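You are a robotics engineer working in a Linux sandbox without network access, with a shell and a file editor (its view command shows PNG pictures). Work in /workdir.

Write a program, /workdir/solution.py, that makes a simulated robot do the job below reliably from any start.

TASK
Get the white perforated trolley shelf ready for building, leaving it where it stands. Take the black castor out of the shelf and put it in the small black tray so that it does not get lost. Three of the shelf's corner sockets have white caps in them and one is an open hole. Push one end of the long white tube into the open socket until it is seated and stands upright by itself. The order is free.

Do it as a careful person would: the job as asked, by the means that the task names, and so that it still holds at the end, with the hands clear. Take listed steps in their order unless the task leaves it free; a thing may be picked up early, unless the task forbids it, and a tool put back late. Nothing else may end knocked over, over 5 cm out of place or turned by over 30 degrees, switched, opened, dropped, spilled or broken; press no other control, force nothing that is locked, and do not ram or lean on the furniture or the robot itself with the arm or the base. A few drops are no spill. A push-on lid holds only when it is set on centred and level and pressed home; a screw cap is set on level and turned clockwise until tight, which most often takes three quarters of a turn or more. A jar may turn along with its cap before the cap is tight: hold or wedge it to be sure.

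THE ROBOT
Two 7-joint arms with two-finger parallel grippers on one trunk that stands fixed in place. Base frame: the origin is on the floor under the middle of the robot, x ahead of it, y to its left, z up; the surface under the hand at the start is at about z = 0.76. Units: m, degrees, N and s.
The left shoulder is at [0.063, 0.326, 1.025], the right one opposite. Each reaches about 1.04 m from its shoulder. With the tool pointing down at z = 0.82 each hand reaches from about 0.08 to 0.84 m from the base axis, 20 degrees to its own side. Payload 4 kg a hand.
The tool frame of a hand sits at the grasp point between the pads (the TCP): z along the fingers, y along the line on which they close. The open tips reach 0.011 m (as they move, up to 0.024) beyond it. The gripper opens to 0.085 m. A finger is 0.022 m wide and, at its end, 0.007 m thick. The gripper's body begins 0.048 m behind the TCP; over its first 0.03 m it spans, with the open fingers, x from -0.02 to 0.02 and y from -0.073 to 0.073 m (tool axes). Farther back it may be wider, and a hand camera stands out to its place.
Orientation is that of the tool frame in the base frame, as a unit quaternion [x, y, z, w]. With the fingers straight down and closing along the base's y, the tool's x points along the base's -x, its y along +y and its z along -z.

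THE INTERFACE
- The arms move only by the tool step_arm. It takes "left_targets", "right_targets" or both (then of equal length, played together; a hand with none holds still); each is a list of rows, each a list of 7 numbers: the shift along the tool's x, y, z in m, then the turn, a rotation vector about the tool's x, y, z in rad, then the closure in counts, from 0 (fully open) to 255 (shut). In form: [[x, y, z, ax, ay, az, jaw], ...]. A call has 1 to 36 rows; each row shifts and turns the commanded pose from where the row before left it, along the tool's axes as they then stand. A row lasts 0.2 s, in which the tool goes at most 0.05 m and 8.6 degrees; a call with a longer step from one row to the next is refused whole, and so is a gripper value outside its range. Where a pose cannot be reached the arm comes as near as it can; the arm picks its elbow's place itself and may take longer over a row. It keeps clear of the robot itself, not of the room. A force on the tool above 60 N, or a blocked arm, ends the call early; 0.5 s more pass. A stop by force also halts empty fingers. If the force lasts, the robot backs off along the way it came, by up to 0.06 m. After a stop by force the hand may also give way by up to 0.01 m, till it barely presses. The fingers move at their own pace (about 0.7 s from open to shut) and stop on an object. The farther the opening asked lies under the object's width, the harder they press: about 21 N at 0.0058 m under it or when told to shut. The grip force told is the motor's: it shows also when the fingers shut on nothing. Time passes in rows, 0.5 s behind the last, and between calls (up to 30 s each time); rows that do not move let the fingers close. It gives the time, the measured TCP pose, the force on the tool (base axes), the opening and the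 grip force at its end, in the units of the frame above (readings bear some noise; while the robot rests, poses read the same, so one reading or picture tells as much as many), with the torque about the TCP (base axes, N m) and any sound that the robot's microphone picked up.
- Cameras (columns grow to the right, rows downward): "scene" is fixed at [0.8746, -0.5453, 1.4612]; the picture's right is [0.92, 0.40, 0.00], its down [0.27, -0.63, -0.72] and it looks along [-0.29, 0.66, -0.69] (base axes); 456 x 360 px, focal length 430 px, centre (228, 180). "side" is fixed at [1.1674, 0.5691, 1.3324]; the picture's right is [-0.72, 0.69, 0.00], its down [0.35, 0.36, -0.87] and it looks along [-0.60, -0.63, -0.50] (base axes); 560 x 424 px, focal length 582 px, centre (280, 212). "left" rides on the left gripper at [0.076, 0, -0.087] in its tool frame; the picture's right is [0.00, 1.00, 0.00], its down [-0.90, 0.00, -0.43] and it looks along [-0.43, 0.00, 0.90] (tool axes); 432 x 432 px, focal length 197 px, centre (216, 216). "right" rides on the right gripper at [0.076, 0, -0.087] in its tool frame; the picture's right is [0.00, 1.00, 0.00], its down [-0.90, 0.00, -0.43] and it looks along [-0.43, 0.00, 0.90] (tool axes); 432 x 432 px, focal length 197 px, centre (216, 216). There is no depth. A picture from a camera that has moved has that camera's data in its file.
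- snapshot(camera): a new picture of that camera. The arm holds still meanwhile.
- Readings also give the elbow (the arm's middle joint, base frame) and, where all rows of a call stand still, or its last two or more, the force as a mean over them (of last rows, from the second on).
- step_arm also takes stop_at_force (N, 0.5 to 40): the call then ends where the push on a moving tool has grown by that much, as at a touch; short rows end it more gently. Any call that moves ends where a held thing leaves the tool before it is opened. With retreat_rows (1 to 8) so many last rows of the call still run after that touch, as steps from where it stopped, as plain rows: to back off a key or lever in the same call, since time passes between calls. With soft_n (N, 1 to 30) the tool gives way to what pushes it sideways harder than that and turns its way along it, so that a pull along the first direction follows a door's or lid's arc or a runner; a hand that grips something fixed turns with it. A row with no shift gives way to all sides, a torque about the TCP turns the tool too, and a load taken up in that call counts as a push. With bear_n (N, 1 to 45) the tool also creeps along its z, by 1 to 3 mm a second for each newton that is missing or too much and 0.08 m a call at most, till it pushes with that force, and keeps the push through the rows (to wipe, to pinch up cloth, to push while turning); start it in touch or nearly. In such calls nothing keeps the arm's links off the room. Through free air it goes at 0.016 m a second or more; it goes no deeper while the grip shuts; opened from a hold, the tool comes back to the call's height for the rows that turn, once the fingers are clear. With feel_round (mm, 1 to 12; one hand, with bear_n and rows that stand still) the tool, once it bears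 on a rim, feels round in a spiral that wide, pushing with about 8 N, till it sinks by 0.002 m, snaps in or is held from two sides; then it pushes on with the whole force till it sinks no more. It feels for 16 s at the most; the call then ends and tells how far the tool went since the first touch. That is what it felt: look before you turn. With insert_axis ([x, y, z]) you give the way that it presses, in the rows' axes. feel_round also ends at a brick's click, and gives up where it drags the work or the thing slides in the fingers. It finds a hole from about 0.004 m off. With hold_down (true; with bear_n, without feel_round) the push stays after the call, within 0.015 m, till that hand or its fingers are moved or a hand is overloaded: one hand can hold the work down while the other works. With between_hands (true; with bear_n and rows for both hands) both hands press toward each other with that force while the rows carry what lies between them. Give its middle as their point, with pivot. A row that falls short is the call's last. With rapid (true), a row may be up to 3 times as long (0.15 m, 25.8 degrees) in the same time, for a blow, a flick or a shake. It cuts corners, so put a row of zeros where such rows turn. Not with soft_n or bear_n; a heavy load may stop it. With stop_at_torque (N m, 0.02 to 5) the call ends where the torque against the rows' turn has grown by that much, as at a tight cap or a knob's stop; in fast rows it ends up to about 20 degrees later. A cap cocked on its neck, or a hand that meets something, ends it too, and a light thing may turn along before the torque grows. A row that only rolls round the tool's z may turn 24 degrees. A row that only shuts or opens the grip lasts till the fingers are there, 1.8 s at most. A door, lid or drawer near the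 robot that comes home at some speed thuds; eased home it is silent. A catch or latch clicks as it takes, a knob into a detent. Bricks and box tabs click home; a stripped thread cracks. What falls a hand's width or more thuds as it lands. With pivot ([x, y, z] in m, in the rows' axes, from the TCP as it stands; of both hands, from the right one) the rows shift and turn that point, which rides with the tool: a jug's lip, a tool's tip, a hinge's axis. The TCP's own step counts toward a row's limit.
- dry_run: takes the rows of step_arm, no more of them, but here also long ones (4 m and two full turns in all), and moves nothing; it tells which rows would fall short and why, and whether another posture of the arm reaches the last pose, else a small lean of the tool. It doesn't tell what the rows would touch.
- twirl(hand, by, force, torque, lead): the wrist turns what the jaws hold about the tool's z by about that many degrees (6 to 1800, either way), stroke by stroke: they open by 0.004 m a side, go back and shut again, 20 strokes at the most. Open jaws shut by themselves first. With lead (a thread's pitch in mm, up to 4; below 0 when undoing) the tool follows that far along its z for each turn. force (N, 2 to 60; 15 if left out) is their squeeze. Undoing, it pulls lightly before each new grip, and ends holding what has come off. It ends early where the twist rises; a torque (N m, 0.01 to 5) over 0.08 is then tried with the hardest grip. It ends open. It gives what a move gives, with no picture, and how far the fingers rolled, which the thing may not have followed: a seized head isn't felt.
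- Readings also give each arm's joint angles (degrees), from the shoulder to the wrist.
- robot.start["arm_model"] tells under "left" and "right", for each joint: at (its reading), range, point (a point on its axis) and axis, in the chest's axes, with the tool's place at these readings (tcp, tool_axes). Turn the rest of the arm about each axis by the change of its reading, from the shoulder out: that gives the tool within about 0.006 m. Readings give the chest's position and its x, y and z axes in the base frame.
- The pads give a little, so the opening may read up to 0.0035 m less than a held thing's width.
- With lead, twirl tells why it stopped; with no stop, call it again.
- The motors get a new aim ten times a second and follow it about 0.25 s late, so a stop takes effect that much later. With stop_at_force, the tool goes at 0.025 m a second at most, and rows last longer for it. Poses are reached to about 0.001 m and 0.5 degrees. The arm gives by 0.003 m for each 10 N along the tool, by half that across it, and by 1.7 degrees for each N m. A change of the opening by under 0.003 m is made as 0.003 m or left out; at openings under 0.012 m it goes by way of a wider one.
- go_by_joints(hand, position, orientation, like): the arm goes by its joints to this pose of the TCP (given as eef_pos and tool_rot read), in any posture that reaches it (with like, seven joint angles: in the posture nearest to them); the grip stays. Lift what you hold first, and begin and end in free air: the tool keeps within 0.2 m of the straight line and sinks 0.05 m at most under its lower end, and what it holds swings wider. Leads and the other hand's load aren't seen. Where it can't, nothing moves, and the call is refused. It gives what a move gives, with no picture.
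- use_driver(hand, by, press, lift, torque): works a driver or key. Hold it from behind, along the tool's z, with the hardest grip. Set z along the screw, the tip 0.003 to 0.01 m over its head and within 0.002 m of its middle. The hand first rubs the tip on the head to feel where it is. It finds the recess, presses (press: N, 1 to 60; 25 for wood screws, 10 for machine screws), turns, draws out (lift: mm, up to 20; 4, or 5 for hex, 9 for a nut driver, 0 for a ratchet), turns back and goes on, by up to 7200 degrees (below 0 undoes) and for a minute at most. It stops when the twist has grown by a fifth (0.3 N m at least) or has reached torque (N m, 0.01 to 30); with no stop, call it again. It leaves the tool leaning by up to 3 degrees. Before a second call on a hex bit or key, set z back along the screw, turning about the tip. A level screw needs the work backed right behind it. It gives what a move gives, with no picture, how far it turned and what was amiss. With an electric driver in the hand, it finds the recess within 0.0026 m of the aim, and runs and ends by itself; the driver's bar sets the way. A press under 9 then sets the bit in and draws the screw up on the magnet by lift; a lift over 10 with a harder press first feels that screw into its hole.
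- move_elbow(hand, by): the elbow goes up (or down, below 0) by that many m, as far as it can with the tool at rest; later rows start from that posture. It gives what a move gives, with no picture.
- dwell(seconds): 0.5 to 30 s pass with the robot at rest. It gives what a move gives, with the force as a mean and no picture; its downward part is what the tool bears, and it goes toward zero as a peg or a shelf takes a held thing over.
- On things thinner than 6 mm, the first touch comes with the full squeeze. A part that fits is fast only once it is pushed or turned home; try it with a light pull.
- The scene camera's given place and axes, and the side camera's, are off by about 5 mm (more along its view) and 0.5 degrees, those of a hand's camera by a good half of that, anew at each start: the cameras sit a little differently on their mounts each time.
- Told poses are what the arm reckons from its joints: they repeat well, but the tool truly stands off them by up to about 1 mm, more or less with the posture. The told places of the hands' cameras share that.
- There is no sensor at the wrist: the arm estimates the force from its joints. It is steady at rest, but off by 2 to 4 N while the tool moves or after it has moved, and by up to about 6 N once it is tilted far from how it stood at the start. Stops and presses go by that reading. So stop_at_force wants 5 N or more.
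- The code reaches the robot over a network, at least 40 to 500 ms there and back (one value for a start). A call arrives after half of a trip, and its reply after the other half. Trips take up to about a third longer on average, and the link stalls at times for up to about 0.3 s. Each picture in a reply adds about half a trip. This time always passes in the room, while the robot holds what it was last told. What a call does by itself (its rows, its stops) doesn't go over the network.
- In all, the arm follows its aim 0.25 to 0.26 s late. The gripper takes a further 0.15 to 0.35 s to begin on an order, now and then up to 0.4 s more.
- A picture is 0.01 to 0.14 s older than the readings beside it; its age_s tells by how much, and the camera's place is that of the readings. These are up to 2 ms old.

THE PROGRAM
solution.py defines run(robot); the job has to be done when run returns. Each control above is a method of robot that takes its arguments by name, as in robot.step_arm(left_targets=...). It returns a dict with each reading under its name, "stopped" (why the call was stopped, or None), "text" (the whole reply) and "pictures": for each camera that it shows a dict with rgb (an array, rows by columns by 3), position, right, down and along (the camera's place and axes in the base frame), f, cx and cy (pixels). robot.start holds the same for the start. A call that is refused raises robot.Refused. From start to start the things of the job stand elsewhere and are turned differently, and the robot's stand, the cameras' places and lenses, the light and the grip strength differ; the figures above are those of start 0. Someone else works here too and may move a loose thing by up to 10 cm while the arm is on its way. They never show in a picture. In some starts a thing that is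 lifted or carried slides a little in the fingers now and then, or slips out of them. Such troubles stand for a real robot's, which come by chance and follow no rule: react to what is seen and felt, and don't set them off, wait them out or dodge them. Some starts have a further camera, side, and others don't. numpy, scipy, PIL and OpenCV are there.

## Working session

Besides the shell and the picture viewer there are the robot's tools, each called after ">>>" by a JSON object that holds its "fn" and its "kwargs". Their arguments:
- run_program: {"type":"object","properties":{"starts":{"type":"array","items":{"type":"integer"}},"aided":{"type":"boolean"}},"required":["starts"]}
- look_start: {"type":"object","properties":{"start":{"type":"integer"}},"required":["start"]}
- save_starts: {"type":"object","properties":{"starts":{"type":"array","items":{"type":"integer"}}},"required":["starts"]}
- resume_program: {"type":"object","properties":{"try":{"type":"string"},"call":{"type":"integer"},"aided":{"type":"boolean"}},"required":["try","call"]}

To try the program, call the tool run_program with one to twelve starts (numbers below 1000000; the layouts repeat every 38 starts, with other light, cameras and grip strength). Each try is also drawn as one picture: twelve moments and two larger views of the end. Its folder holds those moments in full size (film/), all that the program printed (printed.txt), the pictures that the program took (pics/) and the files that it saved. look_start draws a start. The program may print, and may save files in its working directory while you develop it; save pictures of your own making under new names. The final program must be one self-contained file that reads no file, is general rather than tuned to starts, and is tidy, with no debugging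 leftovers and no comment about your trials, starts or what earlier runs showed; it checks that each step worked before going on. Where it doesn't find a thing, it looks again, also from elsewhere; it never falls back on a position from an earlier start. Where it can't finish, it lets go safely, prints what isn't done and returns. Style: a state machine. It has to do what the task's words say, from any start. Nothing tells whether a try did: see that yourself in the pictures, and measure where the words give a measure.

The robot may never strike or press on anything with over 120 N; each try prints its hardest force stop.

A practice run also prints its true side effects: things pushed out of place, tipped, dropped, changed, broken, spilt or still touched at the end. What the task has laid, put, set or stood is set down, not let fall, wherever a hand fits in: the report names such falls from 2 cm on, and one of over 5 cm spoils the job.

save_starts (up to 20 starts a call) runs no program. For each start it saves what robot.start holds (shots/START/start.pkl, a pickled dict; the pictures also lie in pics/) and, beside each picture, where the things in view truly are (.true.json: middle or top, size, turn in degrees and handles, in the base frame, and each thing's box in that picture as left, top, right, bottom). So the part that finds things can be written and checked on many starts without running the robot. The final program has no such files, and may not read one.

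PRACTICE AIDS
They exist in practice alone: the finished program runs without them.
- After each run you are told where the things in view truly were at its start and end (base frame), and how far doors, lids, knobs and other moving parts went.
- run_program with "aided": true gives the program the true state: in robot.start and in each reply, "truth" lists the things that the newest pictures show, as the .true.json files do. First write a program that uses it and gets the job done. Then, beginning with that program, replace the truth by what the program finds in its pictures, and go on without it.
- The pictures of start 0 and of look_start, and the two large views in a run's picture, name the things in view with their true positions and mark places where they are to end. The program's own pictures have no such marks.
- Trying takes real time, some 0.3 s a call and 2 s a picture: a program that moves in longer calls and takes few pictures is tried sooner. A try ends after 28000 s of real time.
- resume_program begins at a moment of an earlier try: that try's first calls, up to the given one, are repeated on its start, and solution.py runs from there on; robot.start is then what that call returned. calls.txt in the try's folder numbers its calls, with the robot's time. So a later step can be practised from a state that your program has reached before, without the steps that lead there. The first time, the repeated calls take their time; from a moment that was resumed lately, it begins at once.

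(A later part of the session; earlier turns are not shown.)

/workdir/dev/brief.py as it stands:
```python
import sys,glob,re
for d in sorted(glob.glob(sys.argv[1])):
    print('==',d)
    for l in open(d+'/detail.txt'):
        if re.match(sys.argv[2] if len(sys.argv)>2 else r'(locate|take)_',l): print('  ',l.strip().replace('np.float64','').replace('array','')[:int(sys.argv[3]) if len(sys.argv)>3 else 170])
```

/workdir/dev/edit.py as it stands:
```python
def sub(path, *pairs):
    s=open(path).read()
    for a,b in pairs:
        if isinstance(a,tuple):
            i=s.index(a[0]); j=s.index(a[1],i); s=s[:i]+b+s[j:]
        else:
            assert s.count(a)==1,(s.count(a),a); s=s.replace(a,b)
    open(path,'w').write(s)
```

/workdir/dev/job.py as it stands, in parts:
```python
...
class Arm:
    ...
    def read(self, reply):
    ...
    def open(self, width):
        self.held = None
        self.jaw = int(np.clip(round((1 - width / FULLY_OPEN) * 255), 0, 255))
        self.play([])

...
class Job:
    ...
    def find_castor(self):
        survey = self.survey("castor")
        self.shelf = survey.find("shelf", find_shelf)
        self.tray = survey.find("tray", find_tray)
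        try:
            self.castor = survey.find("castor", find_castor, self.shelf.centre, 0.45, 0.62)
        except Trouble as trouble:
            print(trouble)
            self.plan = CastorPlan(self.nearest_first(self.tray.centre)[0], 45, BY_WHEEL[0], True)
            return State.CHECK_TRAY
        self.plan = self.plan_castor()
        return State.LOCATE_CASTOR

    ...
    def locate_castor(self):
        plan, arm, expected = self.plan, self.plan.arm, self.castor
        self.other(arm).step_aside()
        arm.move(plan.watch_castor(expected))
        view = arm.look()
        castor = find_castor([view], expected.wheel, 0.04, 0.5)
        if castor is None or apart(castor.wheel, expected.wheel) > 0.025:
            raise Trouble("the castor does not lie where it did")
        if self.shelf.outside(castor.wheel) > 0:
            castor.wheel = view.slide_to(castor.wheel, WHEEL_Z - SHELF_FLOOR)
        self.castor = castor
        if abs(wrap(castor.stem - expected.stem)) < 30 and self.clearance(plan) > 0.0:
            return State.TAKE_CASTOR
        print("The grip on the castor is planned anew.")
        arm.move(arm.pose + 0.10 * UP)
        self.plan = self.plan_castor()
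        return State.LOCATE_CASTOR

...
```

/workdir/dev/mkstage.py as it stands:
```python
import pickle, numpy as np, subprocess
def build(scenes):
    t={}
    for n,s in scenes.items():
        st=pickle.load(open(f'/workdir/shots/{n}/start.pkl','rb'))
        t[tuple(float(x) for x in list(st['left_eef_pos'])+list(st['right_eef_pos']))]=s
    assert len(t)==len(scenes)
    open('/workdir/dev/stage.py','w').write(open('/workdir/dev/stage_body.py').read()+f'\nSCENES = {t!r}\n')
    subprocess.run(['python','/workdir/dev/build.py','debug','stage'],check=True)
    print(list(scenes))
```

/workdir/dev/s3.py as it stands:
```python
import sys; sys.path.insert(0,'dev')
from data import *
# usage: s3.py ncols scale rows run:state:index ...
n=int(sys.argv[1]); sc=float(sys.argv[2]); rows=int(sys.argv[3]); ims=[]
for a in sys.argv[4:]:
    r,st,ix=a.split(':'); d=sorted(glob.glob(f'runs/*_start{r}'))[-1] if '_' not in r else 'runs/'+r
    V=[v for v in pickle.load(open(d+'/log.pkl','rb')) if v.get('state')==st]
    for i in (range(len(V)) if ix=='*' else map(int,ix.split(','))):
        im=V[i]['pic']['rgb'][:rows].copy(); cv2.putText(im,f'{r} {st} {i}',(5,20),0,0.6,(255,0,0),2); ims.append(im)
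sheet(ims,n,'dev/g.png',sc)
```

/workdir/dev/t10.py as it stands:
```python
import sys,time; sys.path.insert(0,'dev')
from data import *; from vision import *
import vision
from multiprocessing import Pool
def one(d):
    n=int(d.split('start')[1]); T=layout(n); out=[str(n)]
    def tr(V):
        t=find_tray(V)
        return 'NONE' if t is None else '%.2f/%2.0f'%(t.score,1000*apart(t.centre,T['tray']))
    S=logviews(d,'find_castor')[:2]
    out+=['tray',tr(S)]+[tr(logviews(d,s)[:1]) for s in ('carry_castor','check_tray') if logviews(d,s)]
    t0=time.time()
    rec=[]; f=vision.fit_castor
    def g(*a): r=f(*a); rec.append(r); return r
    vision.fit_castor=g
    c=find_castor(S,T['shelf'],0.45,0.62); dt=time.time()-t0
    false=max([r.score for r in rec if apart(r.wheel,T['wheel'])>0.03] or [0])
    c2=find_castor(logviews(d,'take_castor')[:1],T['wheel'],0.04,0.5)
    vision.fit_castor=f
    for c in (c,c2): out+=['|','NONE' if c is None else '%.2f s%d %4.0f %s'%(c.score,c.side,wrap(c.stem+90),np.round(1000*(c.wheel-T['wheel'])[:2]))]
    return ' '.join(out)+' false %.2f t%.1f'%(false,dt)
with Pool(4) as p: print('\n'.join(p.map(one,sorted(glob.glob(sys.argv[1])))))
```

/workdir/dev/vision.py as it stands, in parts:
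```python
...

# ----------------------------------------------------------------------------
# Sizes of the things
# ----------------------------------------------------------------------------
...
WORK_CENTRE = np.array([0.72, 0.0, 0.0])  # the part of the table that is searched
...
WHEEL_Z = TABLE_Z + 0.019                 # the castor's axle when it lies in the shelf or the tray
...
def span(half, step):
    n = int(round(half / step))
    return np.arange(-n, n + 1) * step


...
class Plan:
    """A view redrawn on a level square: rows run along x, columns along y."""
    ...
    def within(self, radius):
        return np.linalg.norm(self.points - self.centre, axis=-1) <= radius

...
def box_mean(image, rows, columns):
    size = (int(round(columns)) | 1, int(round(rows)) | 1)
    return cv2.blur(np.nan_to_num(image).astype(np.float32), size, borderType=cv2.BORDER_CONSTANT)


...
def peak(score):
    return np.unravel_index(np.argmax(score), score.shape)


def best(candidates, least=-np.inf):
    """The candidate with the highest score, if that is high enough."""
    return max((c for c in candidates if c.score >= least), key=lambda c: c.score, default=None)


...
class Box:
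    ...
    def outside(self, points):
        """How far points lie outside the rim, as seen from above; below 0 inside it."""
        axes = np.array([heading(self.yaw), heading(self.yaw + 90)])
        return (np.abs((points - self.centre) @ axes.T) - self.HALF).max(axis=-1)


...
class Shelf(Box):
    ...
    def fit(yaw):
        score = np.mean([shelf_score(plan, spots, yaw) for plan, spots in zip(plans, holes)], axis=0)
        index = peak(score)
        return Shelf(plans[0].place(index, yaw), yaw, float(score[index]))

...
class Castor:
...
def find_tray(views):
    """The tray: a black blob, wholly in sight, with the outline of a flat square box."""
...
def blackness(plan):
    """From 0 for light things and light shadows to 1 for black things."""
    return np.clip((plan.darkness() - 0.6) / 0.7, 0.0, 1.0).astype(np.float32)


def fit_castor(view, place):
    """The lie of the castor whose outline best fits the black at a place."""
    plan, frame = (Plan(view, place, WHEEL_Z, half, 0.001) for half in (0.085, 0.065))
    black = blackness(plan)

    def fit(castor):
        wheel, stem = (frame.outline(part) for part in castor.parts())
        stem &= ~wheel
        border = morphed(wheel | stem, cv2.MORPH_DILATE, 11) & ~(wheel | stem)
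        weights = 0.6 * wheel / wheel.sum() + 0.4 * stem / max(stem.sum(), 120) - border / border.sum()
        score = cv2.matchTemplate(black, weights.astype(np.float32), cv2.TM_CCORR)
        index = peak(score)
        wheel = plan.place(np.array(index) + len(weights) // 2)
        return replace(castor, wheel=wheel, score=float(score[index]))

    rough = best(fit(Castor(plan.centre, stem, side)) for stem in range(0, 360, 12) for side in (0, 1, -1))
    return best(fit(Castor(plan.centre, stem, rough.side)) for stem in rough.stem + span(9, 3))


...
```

View /workdir/dev/g.png

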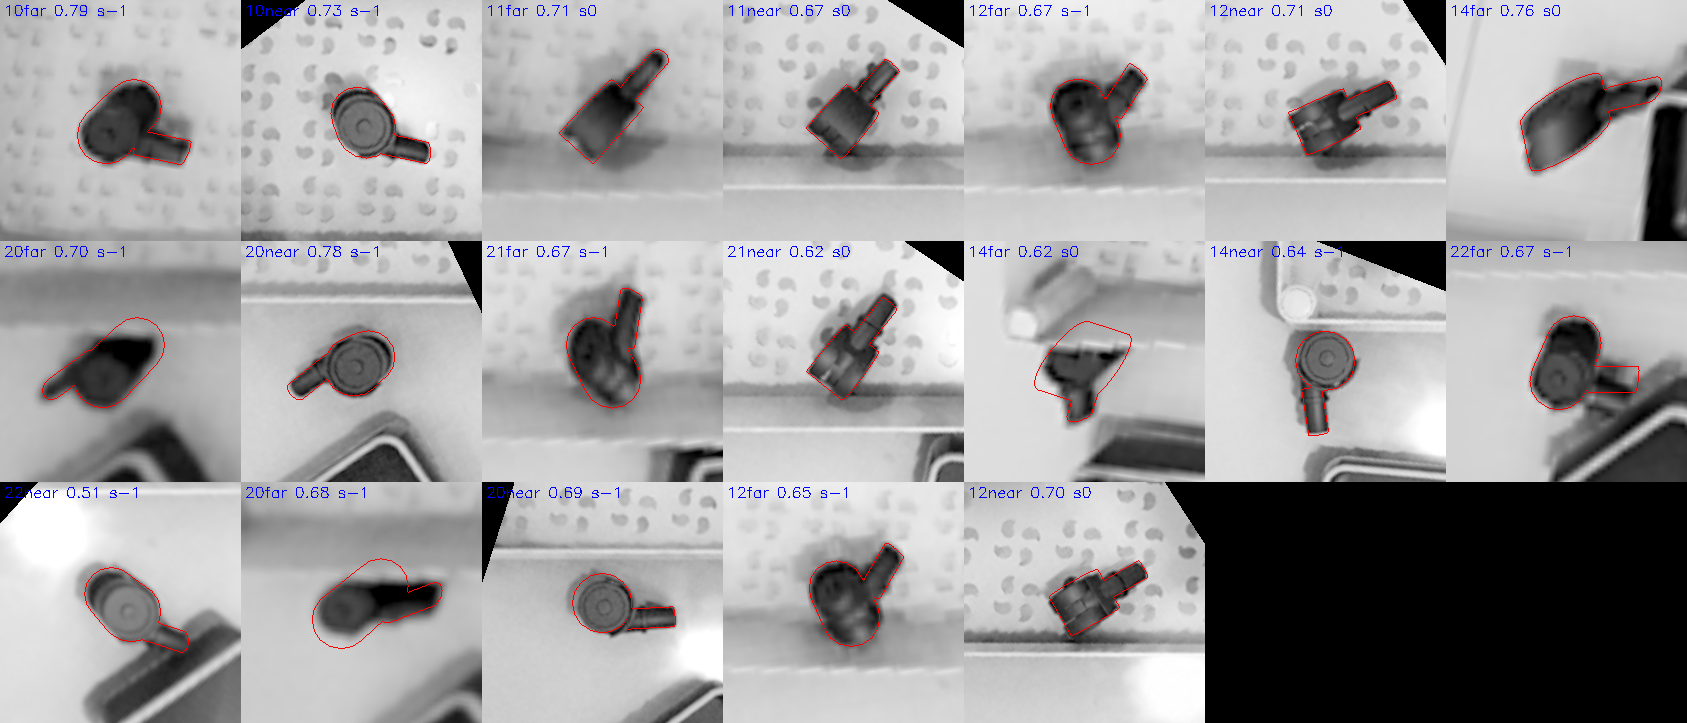

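```bash
cd /workdir; cat > /tmp/e.py <<'EOF'
import sys; sys.path.insert(0,'dev')
from edit import sub
sub('dev/vision.py',
(("    rough = best(fit(Castor(plan.centre","# ----------------------------------------------------------------------------\n# The tube"),'''    rough = [best(fit(Castor(plan.centre, stem, side)) for stem in np.arange(0.0, 360.0, 15.0)) for side in (0, 1, -1)]
    return best(fit(Castor(plan.centre, castor.stem + turn, castor.side)) for castor in rough for turn in span(9, 3))


def find_castor(views, tray, near, radius, least):
    """The castor outside the tray and within a radius of a place, if its outline fits well enough."""
    castors = []
    for view in views:
        plan = Plan(view, near, WHEEL_Z, radius + 0.05, 0.002)
        black = blackness(plan)
        lumps = box_mean(black, 11, 11) - box_mean(black, 35, 35)
        lumps *= plan.within(radius) & (tray.outside(plan.points) > 0)
        for _ in range(5):
            place = plan.place(peak(lumps))
            if lumps.max() > 0.25:
                castors.append(fit_castor(view, place))
            lumps[np.linalg.norm(plan.points - place, axis=-1) < 0.025] = 0.0
    return best((castor for castor in castors if tray.outside(castor.wheel) > 0.008), least)


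def search_castor(views, shelf, tray):
    """By the shelf or the tray a poorer fit will do than farther off, among other dark things."""
    places = ((shelf.centre, 0.26, 0.58), (tray.centre, 0.13, 0.58), (WORK_CENTRE, 0.45, 0.7))
    return next(filter(None, (find_castor(views, tray, *place) for place in places)), None)


'''),
)
sub('dev/job.py',
("find_castor, self.shelf.centre, 0.45, 0.62)","search_castor, self.shelf, self.tray)"),
("find_castor([view], expected.wheel, 0.04, 0.5)","find_castor([view], self.tray, expected.wheel, 0.04, 0.45)"),
)
EOF
python /tmp/e.py; python - <<'EOF'
s=open('/workdir/dev/t10.py').read()
s=s.replace("c=find_castor(S,T['shelf'],0.45,0.62)","TR=find_tray(S); c=search_castor(S,Shelf(T['shelf'],90),TR); find_castor(S,TR,TR.centre,0.13,0)").replace("[:1],T['wheel'],0.04,0.5)","[:1],TR,T['wheel'],0.04,0.45)")
open('/workdir/dev/t10.py','w').write(s)
EOF
python dev/t10.py 'runs/01[123]*' | sed 's/tray[^|]*|//' | awk '{printf "%s:%s%s,%s ",$1,$2,$3,$4; for(i=5;i<=NF;i++) if($i=="|") printf "%s%s,%s ",$(i+1),$(i+2),$(i+3); printf "f%s; ",$(NF-1)} END{print ""}'
python - <<'EOF'
import sys; sys.path.insert(0,'/workdir/dev')
from mkstage import build
C=('skip','castor'); T=('skip','tube')
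build({14:[T,('drop','lay_castor',1,0.3,'')],
 22:[T,('drop','carry_castor',1,0.9,'')],
 0:[C,('drop','turn_tube',1,0.1,'')],
 1:[C,('drop','turn_tube',1,0.4,'')],
 2:[C,('drop','turn_tube',1,0.7,'')],
 3:[C,('drop','turn_tube',1,1.0,'')],
 4:[C,('drop','bring_tube',1,0.5,'')],
 5:[C,('drop','bring_tube',1,1.0,'')],
 6:[C,('drop','align_tube',1,1.0,'')],
 7:[C,('bring_tube','socket',(0.05,0.04))],
 8:[C,('enter_socket','rim',(0.003,0.002)),('take_tube','along',(0.025,0))],
 9:[C,('take_tube','tube',(0.0,0.05))],
})
EOF
```

```text
100:0.91s0,0 0.83s0,0 f0.43; 101:0.86s0,0 0.85s0,0 f0.44; 102:0.84s0,0 0.81s0,0 f0.45; 103:0.87s0,0 0.83s0,0 f0.49; 104:0.81s0,0 0.84s0,0 f0.43; 105:0.82s0,3 0.85s0,0 f0.44; 106:0.83s0,0 0.83s0,0 f0.42; 107:0.81s0,3 0.79s0,0 f0.44; 108:0.85s0,3 0.91s0,0 f0.45; 109:0.88s0,0 0.89s0,0 f0.44; 110:0.86s0,0 0.85s0,0 f0.43; 111:0.90s0,0 0.87s0,0 f0.45; 112:0.83s0,0 0.86s0,0 f0.47; 113:0.87s0,0 0.85s0,0 f0.47; 114:0.90s0,0 0.86s0,0 f0.44; 115:0.80s0,0 0.80s0,0 f0.44; 116:0.83s0,0 0.89s0,0 f0.46; 117:0.87s0,0 0.90s0,0 f0.44; 118:0.86s0,0 0.80s0,0 f0.48; 119:0.80s0,0 0.79s0,0 f0.46; 120:0.85s0,0 0.75s0,0 f0.45; 121:0.78s0,3 0.81s0,0 f0.46; 122:0.80s0,3 0.86s0,0 f0.44; 123:0.84s0,0 0.86s0,0 f0.45; 10:0.86s0,0 0.85s0,0 f0.43; 11:0.86s0,0 0.90s0,0 f0.42; 12:0.85s0,0 0.90s0,0 f0.43; 13:0.88s0,0 0.84s0,0 f0.46; 14:0.85s0,0 0.83s0,0 f0.45; 15:0.84s0,0 0.85s0,0 f0.50; 16:0.81s0,0 0.80s0,0 f0.45; 17:0.81s0,0 0.82s0,0 f0.45; 18:0.85s0,0 0.88s0,0 f0.44; 19:0.86s0,0 0.87s0,0 f0.45; 20:0.79s0,0 0.84s0,0 f0.44; 21:0.82s0,0 0.91s0,0 f0.52; 
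[14, 22, 0, 1, 2, 3, 4, 5, 6, 7, 8, 9]
```

>>> {"fn": "run_program", "kwargs": {"starts": [14,22,0,1,2,3,4,5,6,7,8,9], "aided": true}}

```text
start 14: the program ran to its end; ended at 176 s after 81 calls; force stops 0; side effects: none; picture: runs/015_start14/film.png
truly, at the start (base frame, m): castor middle [0.67, -0.154, 0.77], turned -90.0 degrees; make-up tray middle [0.87, -0.207, 0.772], turned -5.0 degrees; plastic tube middle [0.67, 0.12, 0.766], turned 89.0 degrees; single tray near right corner socket top [0.591, 0.02, 0.778], turned -90.0 degrees; end cap middle [0.591, -0.26, 0.786], turned -90.0 degrees; first castor wheel middle [0.67, -0.126, 0.779], turned to -94.9 degrees (shut 0.0, open 360.0); first castor swivel middle [0.67, -0.132, 0.777], turned to 0.0 degrees (shut 0.0, open 360.0); shelf tray middle [0.67, -0.12, 0.777], turned -90.0 degrees; end cap middle [0.749, -0.26, 0.786], turned -90.0 degrees; end cap middle [0.749, 0.02, 0.786], turned -90.0 degrees
truly, at the end (base frame, m): castor middle [0.858, -0.202, 0.776], turned 97.0 degrees; make-up tray middle [0.871, -0.207, 0.772], turned -5.0 degrees; plastic tube middle [0.67, 0.12, 0.766], turned 89.0 degrees; single tray near right corner socket top [0.59, 0.02, 0.778], turned -90.0 degrees; end cap middle [0.748, -0.261, 0.786], turned -83.0 degrees; end cap middle [0.589, -0.26, 0.786], turned -83.0 degrees; first castor swivel middle [0.88, -0.206, 0.776], turned to -4.9 degrees (shut 0.0, open 360.0); shelf tray middle [0.67, -0.12, 0.777], turned -90.0 degrees; first castor wheel middle [0.887, -0.207, 0.776], turned to -151.7 degrees (shut 0.0, open 360.0); lipstick cap middle [0.938, -0.294, 0.806], turned 174.0 degrees; lipstick cap middle [0.937,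 -0.319, 0.816], turned 172.0 degrees; slim lipstick cap middle [0.936, -0.343, 0.828], turned 170.0 degrees; lipstick cap middle [0.962, -0.297, 0.808], turned 169.0 degrees; lipstick cap middle [0.963, -0.323, 0.814], turned 176.0 degrees; eye pencil middle [0.919, -0.418, 0.835], turned -89.0 degrees; lipstick middle [0.962, -0.297, 0.79], turned 169.0 degrees
truly, parts that move: first castor wheel turns from 0 (shut) to 360 (open) degrees: -94.9 at the start, -168.2 to -94.4 on the way, -151.7 at the end; first castor swivel turns from 0 (shut) to 360 (open) degrees: 0 at the start, -4.9 to 0 on the way, -4.9 at the end
STAGED slip at [ 0.807 -0.22   0.876] 0.0
LAY_CASTOR: the right hand has lost what it held
The castor is laid in the shelf's middle, to be taken anew.
The castor is in the tray.
NOT DONE: the tube is not in the socket.

start 22: the program ran to its end; ended at 168 s after 77 calls; force stops 0; side effects: none; picture: runs/015_start22/film.png
truly, at the start (base frame, m): castor middle [0.67, -0.104, 0.77], turned -90.0 degrees; make-up tray middle [0.886, 0.033, 0.772], turned 37.0 degrees; plastic tube middle [0.67, 0.17, 0.766], turned 89.0 degrees; single tray near right corner socket top [0.591, 0.07, 0.778], turned -90.0 degrees; end cap middle [0.591, -0.21, 0.786], turned -90.0 degrees; first castor wheel middle [0.67, -0.076, 0.779], turned to -94.9 degrees (shut 0.0, open 360.0); first castor swivel middle [0.67, -0.082, 0.777], turned to 0.0 degrees (shut 0.0, open 360.0); end cap middle [0.749, 0.07, 0.786], turned -90.0 degrees; shelf tray middle [0.67, -0.07, 0.777], turned -90.0 degrees
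truly, at the end (base frame, m): castor middle [0.874, 0.04, 0.773], turned 136.0 degrees; make-up tray middle [0.887, 0.034, 0.772], turned 37.0 degrees; plastic tube middle [0.67, 0.17, 0.766], turned 89.0 degrees; single tray near right corner socket top [0.591, 0.07, 0.778], turned -90.0 degrees; end cap middle [0.75, 0.07, 0.786], turned -83.0 degrees; first castor swivel middle [0.895, 0.032, 0.779], turned to -13.3 degrees (shut 0.0, open 360.0); first castor wheel middle [0.901, 0.03, 0.78], turned to -466.7 degrees (shut 0.0, open 360.0); shelf tray middle [0.67, -0.07, 0.777], turned -90.0 degrees; end cap middle [0.75, -0.21, 0.786], turned -97.0 degrees; end cap middle [0.59, -0.21, 0.786], turned -83.0 degrees; lipstick cap middle [0.938, -0.244, 0.806], turned 174.0 degrees; lipstick cap middle [0.962, -0.248, 0.808], turned 169.0 degrees; lipstick cap middle [0.937, -0.269, 0.816], turned 172.0 degrees; paper tissue middle [1.138, 0.107, 0.774], its own corners [[1.092, 0.184, 0.76], [1.076, 0.083, 0.76], [1.163, 0.053, 0.76], [1.215, 0.114, 0.769]], 57% lying open; lipstick cap middle [0.963, -0.273, 0.814], turned 176.0 degrees; blue lip balm cap middle [0.993, -0.251, 0.804], turned 172.0 degrees
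truly, parts that move: first castor wheel turns from 0 (shut) to 360 (open) degrees: -94.9 at the start, -469.6 to -94.3 on the way, -466.7 at the end; first castor swivel turns from 0 (shut) to 360 (open) degrees: 0 at the start, -15.5 to 0 on the way, -13.3 at the end
STAGED slip at [0.755 0.048 0.875] 0.0
CARRY_CASTOR: the left hand has lost what it held
The castor is laid in the shelf's middle, to be taken anew.
The castor is in the tray.
NOT DONE: the tube is not in the socket.

start 0: the program ran to its end; ended at 172 s after 79 calls; force stops 0; side effects: none; picture: runs/015_start0/film.png
truly, at the start (base frame, m): castor middle [0.67, -0.104, 0.77], turned -90.0 degrees; make-up tray middle [0.888, -0.084, 0.772], turned -1.0 degrees; plastic tube middle [0.67, 0.17, 0.766], turned 89.0 degrees; single tray near right corner socket top [0.591, 0.07, 0.778], turned -90.0 degrees; end cap middle [0.591, -0.21, 0.786], turned -90.0 degrees; first castor wheel middle [0.67, -0.076, 0.779], turned to -94.9 degrees (shut 0.0, open 360.0); first castor swivel middle [0.67, -0.082, 0.777], turned to 0.0 degrees (shut 0.0, open 360.0); shelf tray middle [0.67, -0.07, 0.777], turned -90.0 degrees; end cap middle [0.749, 0.07, 0.786], turned -90.0 degrees; end cap middle [0.749, -0.21, 0.786], turned -90.0 degrees
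truly, at the end (base frame, m): castor middle [0.67, -0.104, 0.77], turned -100.0 degrees; make-up tray middle [0.888, -0.084, 0.772], turned -1.0 degrees; plastic tube middle [0.59, 0.07, 0.901], turned -46.0 degrees; single tray near right corner socket top [0.59, 0.07, 0.778], turned -90.0 degrees; end cap middle [0.59, -0.211, 0.786], turned -83.0 degrees; first castor wheel middle [0.67, -0.076, 0.779], turned to -94.7 degrees (shut 0.0, open 360.0); first castor swivel middle [0.67, -0.082, 0.777], turned to 0.1 degrees (shut 0.0, open 360.0); end cap middle [0.75, 0.07, 0.786], turned -96.0 degrees; shelf tray middle [0.67, -0.07, 0.777], turned -90.0 degrees; end cap middle [0.75, -0.211, 0.786], turned -97.0 degrees
truly, parts that move: first castor wheel turns from 0 (shut) to 360 (open) degrees: -94.9 at the start, -94.9 to -94.7 on the way, -94.7 at the end; first castor swivel turns from 0 (shut) to 360 (open) degrees: 0 at the start, 0 to 0.1 on the way, 0.1 at the end
STAGED slip at [0.702 0.169 0.844] 0.0
TURN_TUBE: the left hand has lost what it held
The castor is in the tray.
The tube stands in the socket.

start 1: the program ran to its end; ended at 160 s after 100 calls; force stops 0; side effects: none; picture: runs/015_start1/film.png
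truly, at the start (base frame, m): castor middle [0.67, -0.204, 0.77], turned -90.0 degrees; make-up tray middle [0.884, -0.186, 0.772], turned -48.0 degrees; plastic tube middle [0.67, 0.07, 0.766], turned 89.0 degrees; single tray near right corner socket top [0.59, -0.03, 0.778], turned -90.0 degrees; end cap middle [0.591, -0.31, 0.786], turned -90.0 degrees; first castor wheel middle [0.67, -0.176, 0.779], turned to -94.9 degrees (shut 0.0, open 360.0); first castor swivel middle [0.67, -0.182, 0.777], turned to 0.0 degrees (shut 0.0, open 360.0); shelf tray middle [0.67, -0.17, 0.777], turned -90.0 degrees; end cap middle [0.749, -0.31, 0.786], turned -90.0 degrees; end cap middle [0.749, -0.03, 0.786], turned -90.0 degrees
truly, at the end (base frame, m): castor middle [0.67, -0.203, 0.77], turned -125.0 degrees; make-up tray middle [0.884, -0.186, 0.772], turned -48.0 degrees; plastic tube middle [0.59, -0.03, 0.901], turned -54.0 degrees; single tray near right corner socket top [0.59, -0.03, 0.778], turned -90.0 degrees; first castor wheel middle [0.67, -0.175, 0.779], turned to -94.8 degrees (shut 0.0, open 360.0); first castor swivel middle [0.67, -0.181, 0.777], turned to 0.2 degrees (shut 0.0, open 360.0); shelf tray middle [0.67, -0.17, 0.777], turned -90.0 degrees; end cap middle [0.59, -0.31, 0.786], turned -83.0 degrees; end cap middle [0.749, -0.03, 0.786], turned -83.0 degrees; end cap middle [0.749, -0.31, 0.786], turned -96.0 degrees
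truly, parts that move: first castor wheel turns from 0 (shut) to 360 (open) degrees: -94.9 at the start, -94.9 to -94.8 on the way, -94.8 at the end; first castor swivel turns from 0 (shut) to 360 (open) degrees: 0 at the start, 0 to 0.2 on the way, 0.2 at the end
STAGED slip at [0.638 0.096 0.884] 0.0
TURN_TUBE: the left hand has lost what it held
The castor is in the tray.
The tube stands in the socket.

start 2: the program ran to its end; ended at 179 s after 103 calls; force stops 0; side effects: none; picture: runs/015_start2/film.png
truly, at the start (base frame, m): castor middle [0.72, -0.104, 0.77], turned -90.0 degrees; make-up tray middle [0.922, 0.182, 0.772], turned -80.0 degrees; plastic tube middle [0.72, 0.17, 0.766], turned 89.0 degrees; single tray near right corner socket top [0.641, 0.07, 0.778], turned -90.0 degrees; end cap middle [0.641, -0.21, 0.786], turned -90.0 degrees; first castor wheel middle [0.72, -0.076, 0.779], turned to -94.9 degrees (shut 0.0, open 360.0); first castor swivel middle [0.72, -0.082, 0.777], turned to 0.0 degrees (shut 0.0, open 360.0); end cap middle [0.799, 0.07, 0.786], turned -90.0 degrees; shelf tray middle [0.72, -0.07, 0.777], turned -90.0 degrees
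truly, at the end (base frame, m): castor middle [0.72, -0.103, 0.77], turned -90.0 degrees; make-up tray middle [0.922, 0.182, 0.772], turned -80.0 degrees; plastic tube middle [0.641, 0.07, 0.901], turned 54.0 degrees; single tray near right corner socket top [0.641, 0.07, 0.778], turned -90.0 degrees; first castor wheel middle [0.72, -0.075, 0.779], turned to -94.9 degrees (shut 0.0, open 360.0); first castor swivel middle [0.72, -0.081, 0.777], turned to -0.0 degrees (shut 0.0, open 360.0); end cap middle [0.64, -0.21, 0.786], turned -96.0 degrees; shelf tray middle [0.72, -0.07, 0.777], turned -90.0 degrees; end cap middle [0.8, 0.07, 0.786], turned -96.0 degrees; end cap middle [0.8, -0.21, 0.786], turned -97.0 degrees
truly, parts that move: first castor wheel turns from 0 (shut) to 360 (open) degrees: -94.9 at the start, -94.9 to -94.9 on the way, -94.9 at the end; first castor swivel turns from 0 (shut) to 360 (open) degrees: 0 at the start, 0 to 0 on the way, -0 at the end
STAGED slip at [0.672 0.195 0.913] 0.0
TURN_TUBE: the left hand has lost what it held
The tube is taken anew, at the right distance from its end.
The castor is in the tray.
The tube stands in the socket.

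start 3: the program ran to its end; ended at 480 s after 229 calls; force stops 0; side effects: none; picture: runs/015_start3/film.png
truly, at the start (base frame, m): castor middle [0.67, -0.104, 0.77], turned -90.0 degrees; make-up tray middle [0.861, -0.007, 0.772], turned 104.0 degrees; plastic tube middle [0.67, 0.17, 0.766], turned 89.0 degrees; single tray near right corner socket top [0.591, 0.07, 0.778], turned -90.0 degrees; end cap middle [0.591, -0.21, 0.786], turned -90.0 degrees; end cap middle [0.749, 0.07, 0.786], turned -90.0 degrees; first castor swivel middle [0.67, -0.082, 0.777], turned to 0.0 degrees (shut 0.0, open 360.0); first castor wheel middle [0.67, -0.076, 0.779], turned to -94.9 degrees (shut 0.0, open 360.0); shelf tray middle [0.67, -0.07, 0.777], turned -90.0 degrees; end cap middle [0.749, -0.21, 0.786], turned -90.0 degrees
truly, at the end (base frame, m): castor middle [0.649, -0.083, 0.77], turned 164.0 degrees; make-up tray middle [0.861, -0.007, 0.772], turned 104.0 degrees; plastic tube middle [0.593, 0.068, 0.901], turned -89.0 degrees; single tray near right corner socket top [0.593, 0.068, 0.778], turned -91.0 degrees; first castor wheel middle [0.657, -0.056, 0.779], turned to -82.5 degrees (shut 0.0, open 360.0); first castor swivel middle [0.655, -0.062, 0.777], turned to 34.7 degrees (shut 0.0, open 360.0); end cap middle [0.59, -0.212, 0.786], turned -84.0 degrees; shelf tray middle [0.671, -0.073, 0.777], turned -91.0 degrees; end cap middle [0.753, 0.066, 0.786], turned -84.0 degrees; end cap middle [0.749, -0.214, 0.786], turned -97.0 degrees
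truly, parts that move: first castor swivel turns from 0 (shut) to 360 (open) degrees: 0 at the start, -1.3 to 71.1 on the way, 34.7 at the end; first castor wheel turns from 0 (shut) to 360 (open) degrees: -94.9 at the start, -102.3 to -82.5 on the way, -82.5 at the end
STAGED slip at [0.657 0.193 0.93 ] 0.0
TURN_TUBE: the left hand has lost what it held
TAKE_TUBE: the fingers met something above the tube
The tube is taken anew, at the right distance from its end.
TAKE_TUBE: the fingers met something above the tube
TAKE_TUBE: the fingers met something above the tube
TAKE_TUBE: the fingers met something above the tube
The tube is taken anew, at the right distance from its end.
TAKE_TUBE: the fingers met something above the tube
TAKE_TUBE: the fingers met something above the tube
SEAT_TUBE: the left hand has lost what it held
The castor is in the tray.
NOT DONE: the tube is not in the socket.

start 4: the program ran to its end; ended at 329 s after 206 calls; force stops 0; side effects: none; picture: runs/015_start4/film.png
truly, at the start (base frame, m): castor middle [0.72, -0.104, 0.77], turned -90.0 degrees; make-up tray middle [0.883, -0.097, 0.772], turned -68.0 degrees; plastic tube middle [0.72, 0.17, 0.766], turned 89.0 degrees; single tray near right corner socket top [0.641, 0.07, 0.778], turned -90.0 degrees; end cap middle [0.641, -0.21, 0.786], turned -90.0 degrees; first castor swivel middle [0.72, -0.082, 0.777], turned to 0.0 degrees (shut 0.0, open 360.0); first castor wheel middle [0.72, -0.076, 0.779], turned to -94.9 degrees (shut 0.0, open 360.0); shelf tray middle [0.72, -0.07, 0.777], turned -90.0 degrees; end cap middle [0.799, -0.21, 0.786], turned -90.0 degrees; end cap middle [0.799, 0.07, 0.786], turned -90.0 degrees
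truly, at the end (base frame, m): castor middle [0.72, -0.104, 0.77], turned -90.0 degrees; make-up tray middle [0.883, -0.097, 0.772], turned -68.0 degrees; plastic tube middle [0.757, 0.043, 0.8], turned -138.0 degrees; single tray near right corner socket top [0.641, 0.07, 0.778], turned -90.0 degrees; end cap middle [0.641, -0.21, 0.786], turned -90.0 degrees
truly, parts that move: first castor swivel turns from 0 (shut) to 360 (open) degrees: 0 at the start, 0 to 0 on the way, 0 at the end; first castor wheel turns from 0 (shut) to 360 (open) degrees: -94.9 at the start, -94.9 to -94.9 on the way, -94.9 at the end
STAGED slip at [0.642 0.142 0.927] 0.0
BRING_TUBE: the left hand has lost what it held
LOCATE_TUBE: the tube does not lie where it did
LOCATE_TUBE: the tube does not lie where it did
FIND_TUBE: no hand can take the tube to the socket
TAKE_TUBE: the left fingers shut to 0.0000 m
TAKE_TUBE: the right fingers shut to 0.0000 m
LOCATE_TUBE: the tube does not lie where it did
FIND_TUBE: no hand can take the tube to the socket
The castor is in the tray.
NOT DONE: the tube is not in the socket.

start 5: the program ran to its end; ended at 234 s after 141 calls; force stops 0; side effects: none; picture: runs/015_start5/film.png
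truly, at the start (base frame, m): castor middle [0.72, -0.204, 0.77], turned -90.0 degrees; make-up tray middle [0.947, -0.176, 0.772], turned 170.0 degrees; plastic tube middle [0.72, 0.07, 0.766], turned 89.0 degrees; single tray near right corner socket top [0.64, -0.03, 0.778], turned -90.0 degrees; end cap middle [0.641, -0.31, 0.786], turned -90.0 degrees
truly, at the end (base frame, m): castor middle [0.72, -0.204, 0.77], turned -85.0 degrees; make-up tray middle [0.947, -0.176, 0.772], turned 170.0 degrees; plastic tube middle [0.641, -0.03, 0.901], turned -51.0 degrees; single tray near right corner socket top [0.641, -0.03, 0.778], turned -90.0 degrees; first castor wheel middle [0.72, -0.176, 0.779], turned to -94.9 degrees (shut 0.0, open 360.0); first castor swivel middle [0.72, -0.182, 0.777], turned to -0.0 degrees (shut 0.0, open 360.0); shelf tray middle [0.72, -0.17, 0.777], turned -90.0 degrees; end cap middle [0.64, -0.31, 0.786], turned -83.0 degrees; end cap middle [0.8, -0.03, 0.786], turned -83.0 degrees; end cap middle [0.8, -0.311, 0.786], turned -97.0 degrees
truly, parts that move: first castor wheel turns from 0 (shut) to 360 (open) degrees: -94.9 at the start, -94.9 to -94.9 on the way, -94.9 at the end; first castor swivel turns from 0 (shut) to 360 (open) degrees: 0 at the start, 0 to 0 on the way, -0 at the end
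STAGED slip at [ 0.624 -0.019  0.933] 0.0121
BRING_TUBE: the left hand did not get to its place: staged slip
TAKE_TUBE: the tube's end does not show in front of the fingers
The castor is in the tray.
The tube stands in the socket.

start 6: the program ran to its end; ended at 547 s after 230 calls; force stops 0; side effects: none; picture: runs/015_start6/film.png
truly, at the start (base frame, m): castor middle [0.72, -0.104, 0.77], turned -90.0 degrees; make-up tray middle [0.915, -0.033, 0.772], turned -45.0 degrees; plastic tube middle [0.72, 0.17, 0.766], turned 89.0 degrees; single tray near right corner socket top [0.641, 0.07, 0.778], turned -90.0 degrees; end cap middle [0.641, -0.21, 0.786], turned -90.0 degrees; first castor swivel middle [0.72, -0.082, 0.777], turned to 0.0 degrees (shut 0.0, open 360.0); first castor wheel middle [0.72, -0.076, 0.779], turned to -94.9 degrees (shut 0.0, open 360.0); shelf tray middle [0.72, -0.07, 0.777], turned -90.0 degrees; end cap middle [0.799, -0.21, 0.786], turned -90.0 degrees
truly, at the end (base frame, m): castor middle [0.672, -0.036, 0.77], turned 178.0 degrees; make-up tray middle [0.915, -0.033, 0.772], turned -45.0 degrees; plastic tube middle [0.642, 0.156, 0.901], turned -100.0 degrees; single tray near right corner socket top [0.642, 0.156, 0.778], turned -104.0 degrees; end cap middle [0.574, -0.116, 0.786], turned -97.0 degrees; end cap middle [0.728, -0.155, 0.786], turned -111.0 degrees; first castor wheel middle [0.681, -0.01, 0.779], turned to -91.0 degrees (shut 0.0, open 360.0); first castor swivel middle [0.679, -0.015, 0.777], turned to 1.1 degrees (shut 0.0, open 360.0); shelf tray middle [0.685, 0.0, 0.777], turned -104.0 degrees; end cap middle [0.797, 0.117, 0.786], turned -97.0 degrees
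truly, parts that move: first castor swivel turns from 0 (shut) to 360 (open) degrees: 0 at the start, 0 to 1.1 on the way, 1.1 at the end; first castor wheel turns from 0 (shut) to 360 (open) degrees: -94.9 at the start, -94.9 to -91 on the way, -91 at the end
STAGED slip at [0.626 0.084 0.898] 0.0122
ALIGN_TUBE: the left hand did not get to its place: staged slip
RECOVER: the left hand has lost what it held
LOCATE_TUBE: the tube does not lie where it did
FIND_TUBE: the shelf with an open socket is not to be seen
FIND_TUBE: the shelf with an open socket is not to be seen
FIND_TUBE: the shelf with an open socket is not to be seen
LOCATE_TUBE: the tube does not lie where it did
FIND_TUBE: the shelf with an open socket is not to be seen
FIND_TUBE: the shelf with an open socket is not to be seen
The castor is in the tray.
NOT DONE: the tube is not in the socket.

start 7: the program ran to its end; ended at 127 s after 59 calls; force stops 0; side effects: none; picture: runs/015_start7/film.png
truly, at the start (base frame, m): castor middle [0.67, -0.154, 0.77], turned -90.0 degrees; make-up tray middle [0.889, -0.053, 0.772], turned 72.0 degrees; plastic tube middle [0.67, 0.12, 0.766], turned 89.0 degrees; single tray near right corner socket top [0.591, 0.02, 0.778], turned -90.0 degrees; end cap middle [0.591, -0.26, 0.786], turned -90.0 degrees; first castor wheel middle [0.67, -0.126, 0.779], turned to -94.9 degrees (shut 0.0, open 360.0); first castor swivel middle [0.67, -0.132, 0.777], turned to 0.0 degrees (shut 0.0, open 360.0); shelf tray middle [0.67, -0.12, 0.777], turned -90.0 degrees; end cap middle [0.749, 0.02, 0.786], turned -90.0 degrees
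truly, at the end (base frame, m): castor middle [0.672, -0.155, 0.77], turned -94.0 degrees; make-up tray middle [0.889, -0.053, 0.772], turned 72.0 degrees; plastic tube middle [0.593, 0.018, 0.901], turned -50.0 degrees; single tray near right corner socket top [0.593, 0.018, 0.778], turned -90.0 degrees; first castor wheel middle [0.672, -0.127, 0.779], turned to -94.8 degrees (shut 0.0, open 360.0); first castor swivel middle [0.672, -0.133, 0.777], turned to 0.0 degrees (shut 0.0, open 360.0); shelf tray middle [0.672, -0.122, 0.777], turned -90.0 degrees; end cap middle [0.592, -0.262, 0.786], turned -83.0 degrees; end cap middle [0.752, 0.018, 0.786], turned -83.0 degrees; end cap middle [0.752, -0.262, 0.786], turned -97.0 degrees
truly, parts that move: first castor wheel turns from 0 (shut) to 360 (open) degrees: -94.9 at the start, -94.9 to -94.8 on the way, -94.8 at the end; first castor swivel turns from 0 (shut) to 360 (open) degrees: 0 at the start, 0 to 0 on the way, 0 at the end
STAGED bring_tube socket (0.05, 0.04)
The socket is not where it was.
The castor is in the tray.
The tube stands in the socket.

start 8: the program ran to its end; ended at 117 s after 68 calls; force stops 0; side effects: none; picture: runs/015_start8/film.png
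truly, at the start (base frame, m): castor middle [0.67, -0.204, 0.77], turned -90.0 degrees; make-up tray middle [0.881, -0.078, 0.772], turned 72.0 degrees; plastic tube middle [0.67, 0.07, 0.766], turned 89.0 degrees; single tray near right corner socket top [0.59, -0.03, 0.778], turned -90.0 degrees; end cap middle [0.591, -0.31, 0.786], turned -90.0 degrees; first castor swivel middle [0.67, -0.182, 0.777], turned to 0.0 degrees (shut 0.0, open 360.0); first castor wheel middle [0.67, -0.176, 0.779], turned to -94.9 degrees (shut 0.0, open 360.0); shelf tray middle [0.67, -0.17, 0.777], turned -90.0 degrees; end cap middle [0.749, -0.31, 0.786], turned -90.0 degrees
truly, at the end (base frame, m): castor middle [0.671, -0.204, 0.77], turned -86.0 degrees; make-up tray middle [0.881, -0.078, 0.772], turned 72.0 degrees; plastic tube middle [0.593, -0.03, 0.901], turned -54.0 degrees; single tray near right corner socket top [0.593, -0.03, 0.778], turned -91.0 degrees; first castor wheel middle [0.672, -0.176, 0.779], turned to -94.9 degrees (shut 0.0, open 360.0); first castor swivel middle [0.671, -0.182, 0.777], turned to -0.0 degrees (shut 0.0, open 360.0); shelf tray middle [0.672, -0.17, 0.777], turned -91.0 degrees; end cap middle [0.591, -0.31, 0.786], turned -84.0 degrees; end cap middle [0.753, -0.031, 0.786], turned -84.0 degrees; end cap middle [0.75, -0.312, 0.786], turned -84.0 degrees
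truly, parts that move: first castor swivel turns from 0 (shut) to 360 (open) degrees: 0 at the start, 0 to 0 on the way, -0 at the end; first castor wheel turns from 0 (shut) to 360 (open) degrees: -94.9 at the start, -94.9 to -94.9 on the way, -94.9 at the end
STAGED take_tube along (0.025, 0)
The tube is taken anew, at the right distance from its end.
STAGED enter_socket rim (0.003, 0.002)
The castor is in the tray.
The tube stands in the socket.

start 9: the program ran to its end; ended at 143 s after 70 calls; force stops 0; side effects: none; picture: runs/015_start9/film.png
truly, at the start (base frame, m): castor middle [0.67, -0.154, 0.77], turned -90.0 degrees; make-up tray middle [0.864, -0.062, 0.772], turned 135.0 degrees; plastic tube middle [0.67, 0.12, 0.766], turned 89.0 degrees; single tray near right corner socket top [0.591, 0.02, 0.778], turned -90.0 degrees; end cap middle [0.591, -0.26, 0.786], turned -90.0 degrees; first castor wheel middle [0.67, -0.126, 0.779], turned to -94.9 degrees (shut 0.0, open 360.0); first castor swivel middle [0.67, -0.132, 0.777], turned to 0.0 degrees (shut 0.0, open 360.0); shelf tray middle [0.67, -0.12, 0.777], turned -90.0 degrees; end cap middle [0.749, -0.26, 0.786], turned -90.0 degrees; end cap middle [0.749, 0.02, 0.786], turned -90.0 degrees
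truly, at the end (base frame, m): castor middle [0.67, -0.154, 0.77], turned -90.0 degrees; make-up tray middle [0.864, -0.062, 0.772], turned 135.0 degrees; plastic tube middle [0.591, 0.02, 0.901], turned -49.0 degrees; single tray near right corner socket top [0.591, 0.02, 0.778], turned -90.0 degrees; first castor wheel middle [0.67, -0.126, 0.779], turned to -94.9 degrees (shut 0.0, open 360.0); first castor swivel middle [0.67, -0.132, 0.777], turned to -0.0 degrees (shut 0.0, open 360.0); shelf tray middle [0.67, -0.12, 0.777], turned -90.0 degrees; end cap middle [0.59, -0.26, 0.786], turned -83.0 degrees; end cap middle [0.75, 0.02, 0.786], turned -83.0 degrees; end cap middle [0.75, -0.26, 0.786], turned -97.0 degrees
truly, parts that move: first castor wheel turns from 0 (shut) to 360 (open) degrees: -94.9 at the start, -94.9 to -94.9 on the way, -94.9 at the end; first castor swivel turns from 0 (shut) to 360 (open) degrees: 0 at the start, 0 to 0 on the way, -0 at the end
STAGED take_tube tube (0.0, 0.05)
TAKE_TUBE: the left fingers shut to 0.0000 m
The castor is in the tray.
The tube stands in the socket.
```

```bash
cd /workdir; sed -n '/^align_tube/,/^choose/p' runs/015_start6/detail.txt | grep -v trace_ | cut -c1-150 | head -24; echo; python dev/brief.py runs/015_start3 'take_|     locate_tube|     find_tube_end' 220 | grep -v 'take_'| head -40; sed -n '/^seat_tube/,$p' runs/015_start3/detail.txt | cut -c1-200 | head -16; python dev/brief.py runs/015_start4 'take_|     locate_tube|   find_tube ' 150 | head -24;  python dev/s3.py 4 1 432 3:find_tube:2 3:locate_tube:2,3 3:align_tube:0 4:find_tube:2,3 4:locate_tube:2,3
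```

```text
align_tube t=78.3 
     find_hole [0.6388 0.0738 0.794 ]
     find_hole [0.6395 0.0675 0.794 ]
     find_tube_end 0.08578358076025511
       l [0.6259 0.0841 0.8977] F[ 1.  -0.8  1.5] w0.0122 g35.7 staged slip 
recover t=86.4 
       r [ 0.576  -0.0007  0.8244] F[-1.2 -1.1  1.4] w0.0851 g0.1  
       r [ 0.5757 -0.0007  0.8844] F[ 0.  -0.4  0.2] w0.0851 g0.1  
       r [ 0.5283 -0.0502  0.9999] F[-0.9  0.4  0.8] w0.0851 g0.0  
       l [0.6711 0.1912 0.9027] F[1.2 0.2 0.1] w0.0 g28.6 stopped in row 31 (left hand): the held thing left the tool; the commanded pose is now the m
recover t=100.4 
       r [ 0.4794 -0.0994  1.0001] F[ 0.4 -0.4  1. ] w0.0851 g0.0  
       l [0.6795 0.2003 1.0001] F[ 0.3 -0.1  0.2] w0.0 g29.5  
choose t=105.8 

== runs/015_start3
   find_tube_end 0.12035144181050011
   find_tube_end 0.12026897704647233
   locate_tube Line(point=([0.6755, 0.1665, 0.766 ]), axis=([ 0.9998, -0.0191,  0.    ]), score=0.0)
   find_tube_end 0.0800566419373384
   find_tube_end 0.09643090228069268
   find_tube_end 0.09542513991305886
   locate_tube Line(point=([ 0.6759, -0.05  ,  0.766 ]), axis=([ 0.4087, -0.9127,  0.    ]), score=0.0)
   find_tube_end 0.10046055888205402
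   find_tube_end None
   locate_tube Line(point=([ 0.6847, -0.0683,  0.766 ]), axis=([ 0.4106, -0.9118,  0.    ]), score=0.0)
   find_tube_end 0.06956166815883391
   find_tube_end 0.09923297426889782
   find_tube_end 0.10018306943170492
   locate_tube Line(point=([ 0.6742, -0.0525,  0.766 ]), axis=([ 0.392, -0.92 ,  0.   ]), score=0.0)
   find_tube_end 0.09816522198425637
   find_tube_end 0.09634986121424638
   locate_tube Line(point=([ 0.6757, -0.0544,  0.766 ]), axis=([ 0.4003, -0.9164,  0.    ]), score=0.0)
   find_tube_end 0.09462440494690273
   find_tube_end None
   locate_tube Line(point=([ 0.6842, -0.0759,  0.766 ]), axis=([ 0.3912, -0.9203,  0.    ]), score=0.0)
   find_tube_end 0.06282993895346928
   find_tube_end 0.10527534769939396
   find_tube_end 0.10433961119023098
   locate_tube Line(point=([ 0.6711, -0.0515,  0.766 ]), axis=([ 0.3748, -0.9271,  0.    ]), score=0.0)
   find_tube_end 0.10349730152895986
   find_tube_end 0.10342348672567599
   locate_tube Line(point=([ 0.6745, -0.0478,  0.766 ]), axis=([ 0.3608, -0.9326,  0.    ]), score=0.0)
   find_tube_end 0.08964274987500677
   find_tube_end 0.09507870373593352
   find_tube_end 0.08953298451118057
   find_tube_end 0.08998221828940407
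   find_tube_end 0.09040527135864734
   find_tube_end 0.08986882377899968
   find_tube_end 0.09030249790160992
seat_tube t=451.8 
       l [0.571  0.0885 0.8798] F[0.2 0.8 0.6] w0.0118 g25.3  
       l [0.5712 0.0887 0.8765] F[-0.5  1.1  3.4] w0.0118 g25.9  
       l [0.5714 0.0877 0.8748] F[-0.6  0.8  6.7] w0.0118 g26.0  
       l [0.5716 0.0881 0.8736] F[-0.4  0.1 11. ] w0.0118 g25.5  
       l [0.5717 0.088  0.8733] F[-1.6  1.1 16.4] w0.0118 g26.1  
       l [0.5716 0.088  0.8724] F[-3.6  1.4 21.7] w0.0118 g26.1  
       l [0.5716 0.0879 0.869 ] F[-2.3  1.5 22.8] w0.0118 g25.7  
       l [0.5715 0.0883 0.8656] F[-1.6  0.4 22.3] w0.0118 g26.0  
       l [0.57   0.0906 0.8477] F[ 0.7  0.3 -1.1] w0.0 g21.7 stopped in row 5 (left hand): the held thing left the tool; the commanded pose is now the measured one 
recover t=469.2 
       r [0.5218 0.0034 0.8242] F[-0.9  0.9  0.4] w0.0851 g0.1  
       r [0.5214 0.004  0.884 ] F[ 0.1  0.4 -0.5] w0.0851 g0.0  
       r [ 0.472  -0.0446  1.0002] F[-0.9  0.3  0.9] w0.0851 g0.0  
       l [0.5154 0.1478 1.0001] F[-0.9  0.6 -1.6] w0.0 g20.6  
choose t=479.5 
== runs/015_start4
   find_tube Line(point=([0.734, 0.18 , 0.766]), axis=([1., 0., 0.]), score=0.8885864019393921)
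   find_tube Line(point=([0.726, 0.166, 0.766]), axis=([1., 0., 0.]), score=0.7777733206748962)
   find_tube Line(point=([0.7277, 0.1641, 0.766 ]), axis=([-0.9998,  0.0175,  0.    ]), score=0.8182330131530762)
   locate_tube Line(point=([0.722 , 0.1652, 0.766 ]), axis=([ 0.9999, -0.0141,  0.    ]), score=0.0)
   take_tube t=35.5 {'arm': 'left', 'tube': Line(point=([0.722 , 0.1652, 0.766 ]), axis=([ 0.9999, -0.0141,  0.    ]), score=0.0), 'approach': -43.577713
   find_tube Line(point=([0.7883, 0.0284, 0.766 ]), axis=([-0.6626,  0.749 ,  0.    ]), score=0.5241530537605286)
   find_tube Line(point=([ 0.7615, -0.0714,  0.766 ]), axis=([0.0087, 1.    , 0.    ]), score=0.4823717474937439)
   find_tube Line(point=([ 0.7623, -0.0716,  0.766 ]), axis=([0., 1., 0.]), score=0.5319031476974487)
   locate_tube None
   find_tube Line(point=([0.7737, 0.0241, 0.766 ]), axis=([-0.6691,  0.7431,  0.    ]), score=0.5203975439071655)
   find_tube Line(point=([ 0.7617, -0.0719,  0.766 ]), axis=([0., 1., 0.]), score=0.46932458877563477)
   find_tube Line(point=([ 0.7878, -0.0174,  0.766 ]), axis=([-0.682 ,  0.7314,  0.    ]), score=0.5031396150588989)
   locate_tube None
   find_tube Line(point=([ 0.8014, -0.0114,  0.766 ]), axis=([-0.6561,  0.7547,  0.    ]), score=0.5592533349990845)
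   find_tube Line(point=([0.4623, 0.3654, 0.766 ]), axis=([-0.0262,  0.9997,  0.    ]), score=0.6079652309417725)
   find_tube Line(point=([0.4697, 0.3916, 0.766 ]), axis=([-0.0262,  0.9997,  0.    ]), score=0.5058190822601318)
   find_tube Line(point=([0.4655, 0.4093, 0.766 ]), axis=([0.0262, 0.9997, 0.    ]), score=0.4450778663158417)
   locate_tube Line(point=([0.4703, 0.4052, 0.766 ]), axis=([-0.002,  1.   ,  0.   ]), score=0.0)
   take_tube t=184.9 {'arm': 'left', 'tube': Line(point=([0.4703, 0.4052, 0.766 ]), axis=([-0.002,  1.   ,  0.   ]), score=0.0), 'approach': -43.50574020
   find_tube Line(point=([ 0.4642, -0.2156,  0.766 ]), axis=([0.0175, 0.9998, 0.    ]), score=0.5538694858551025)
   find_tube Line(point=([ 0.4653, -0.1815,  0.766 ]), axis=([-0.0262,  0.9997,  0.    ]), score=0.5833677053451538)
   find_tube Line(point=([ 0.4639, -0.2056,  0.766 ]), axis=([-0.0262,  0.9997,  0.    ]), score=0.43798062205314636)
   locate_tube Line(point=([ 0.4675, -0.192 ,  0.766 ]), axis=([-0.0023,  1.    ,  0.    ]), score=0.0)
```

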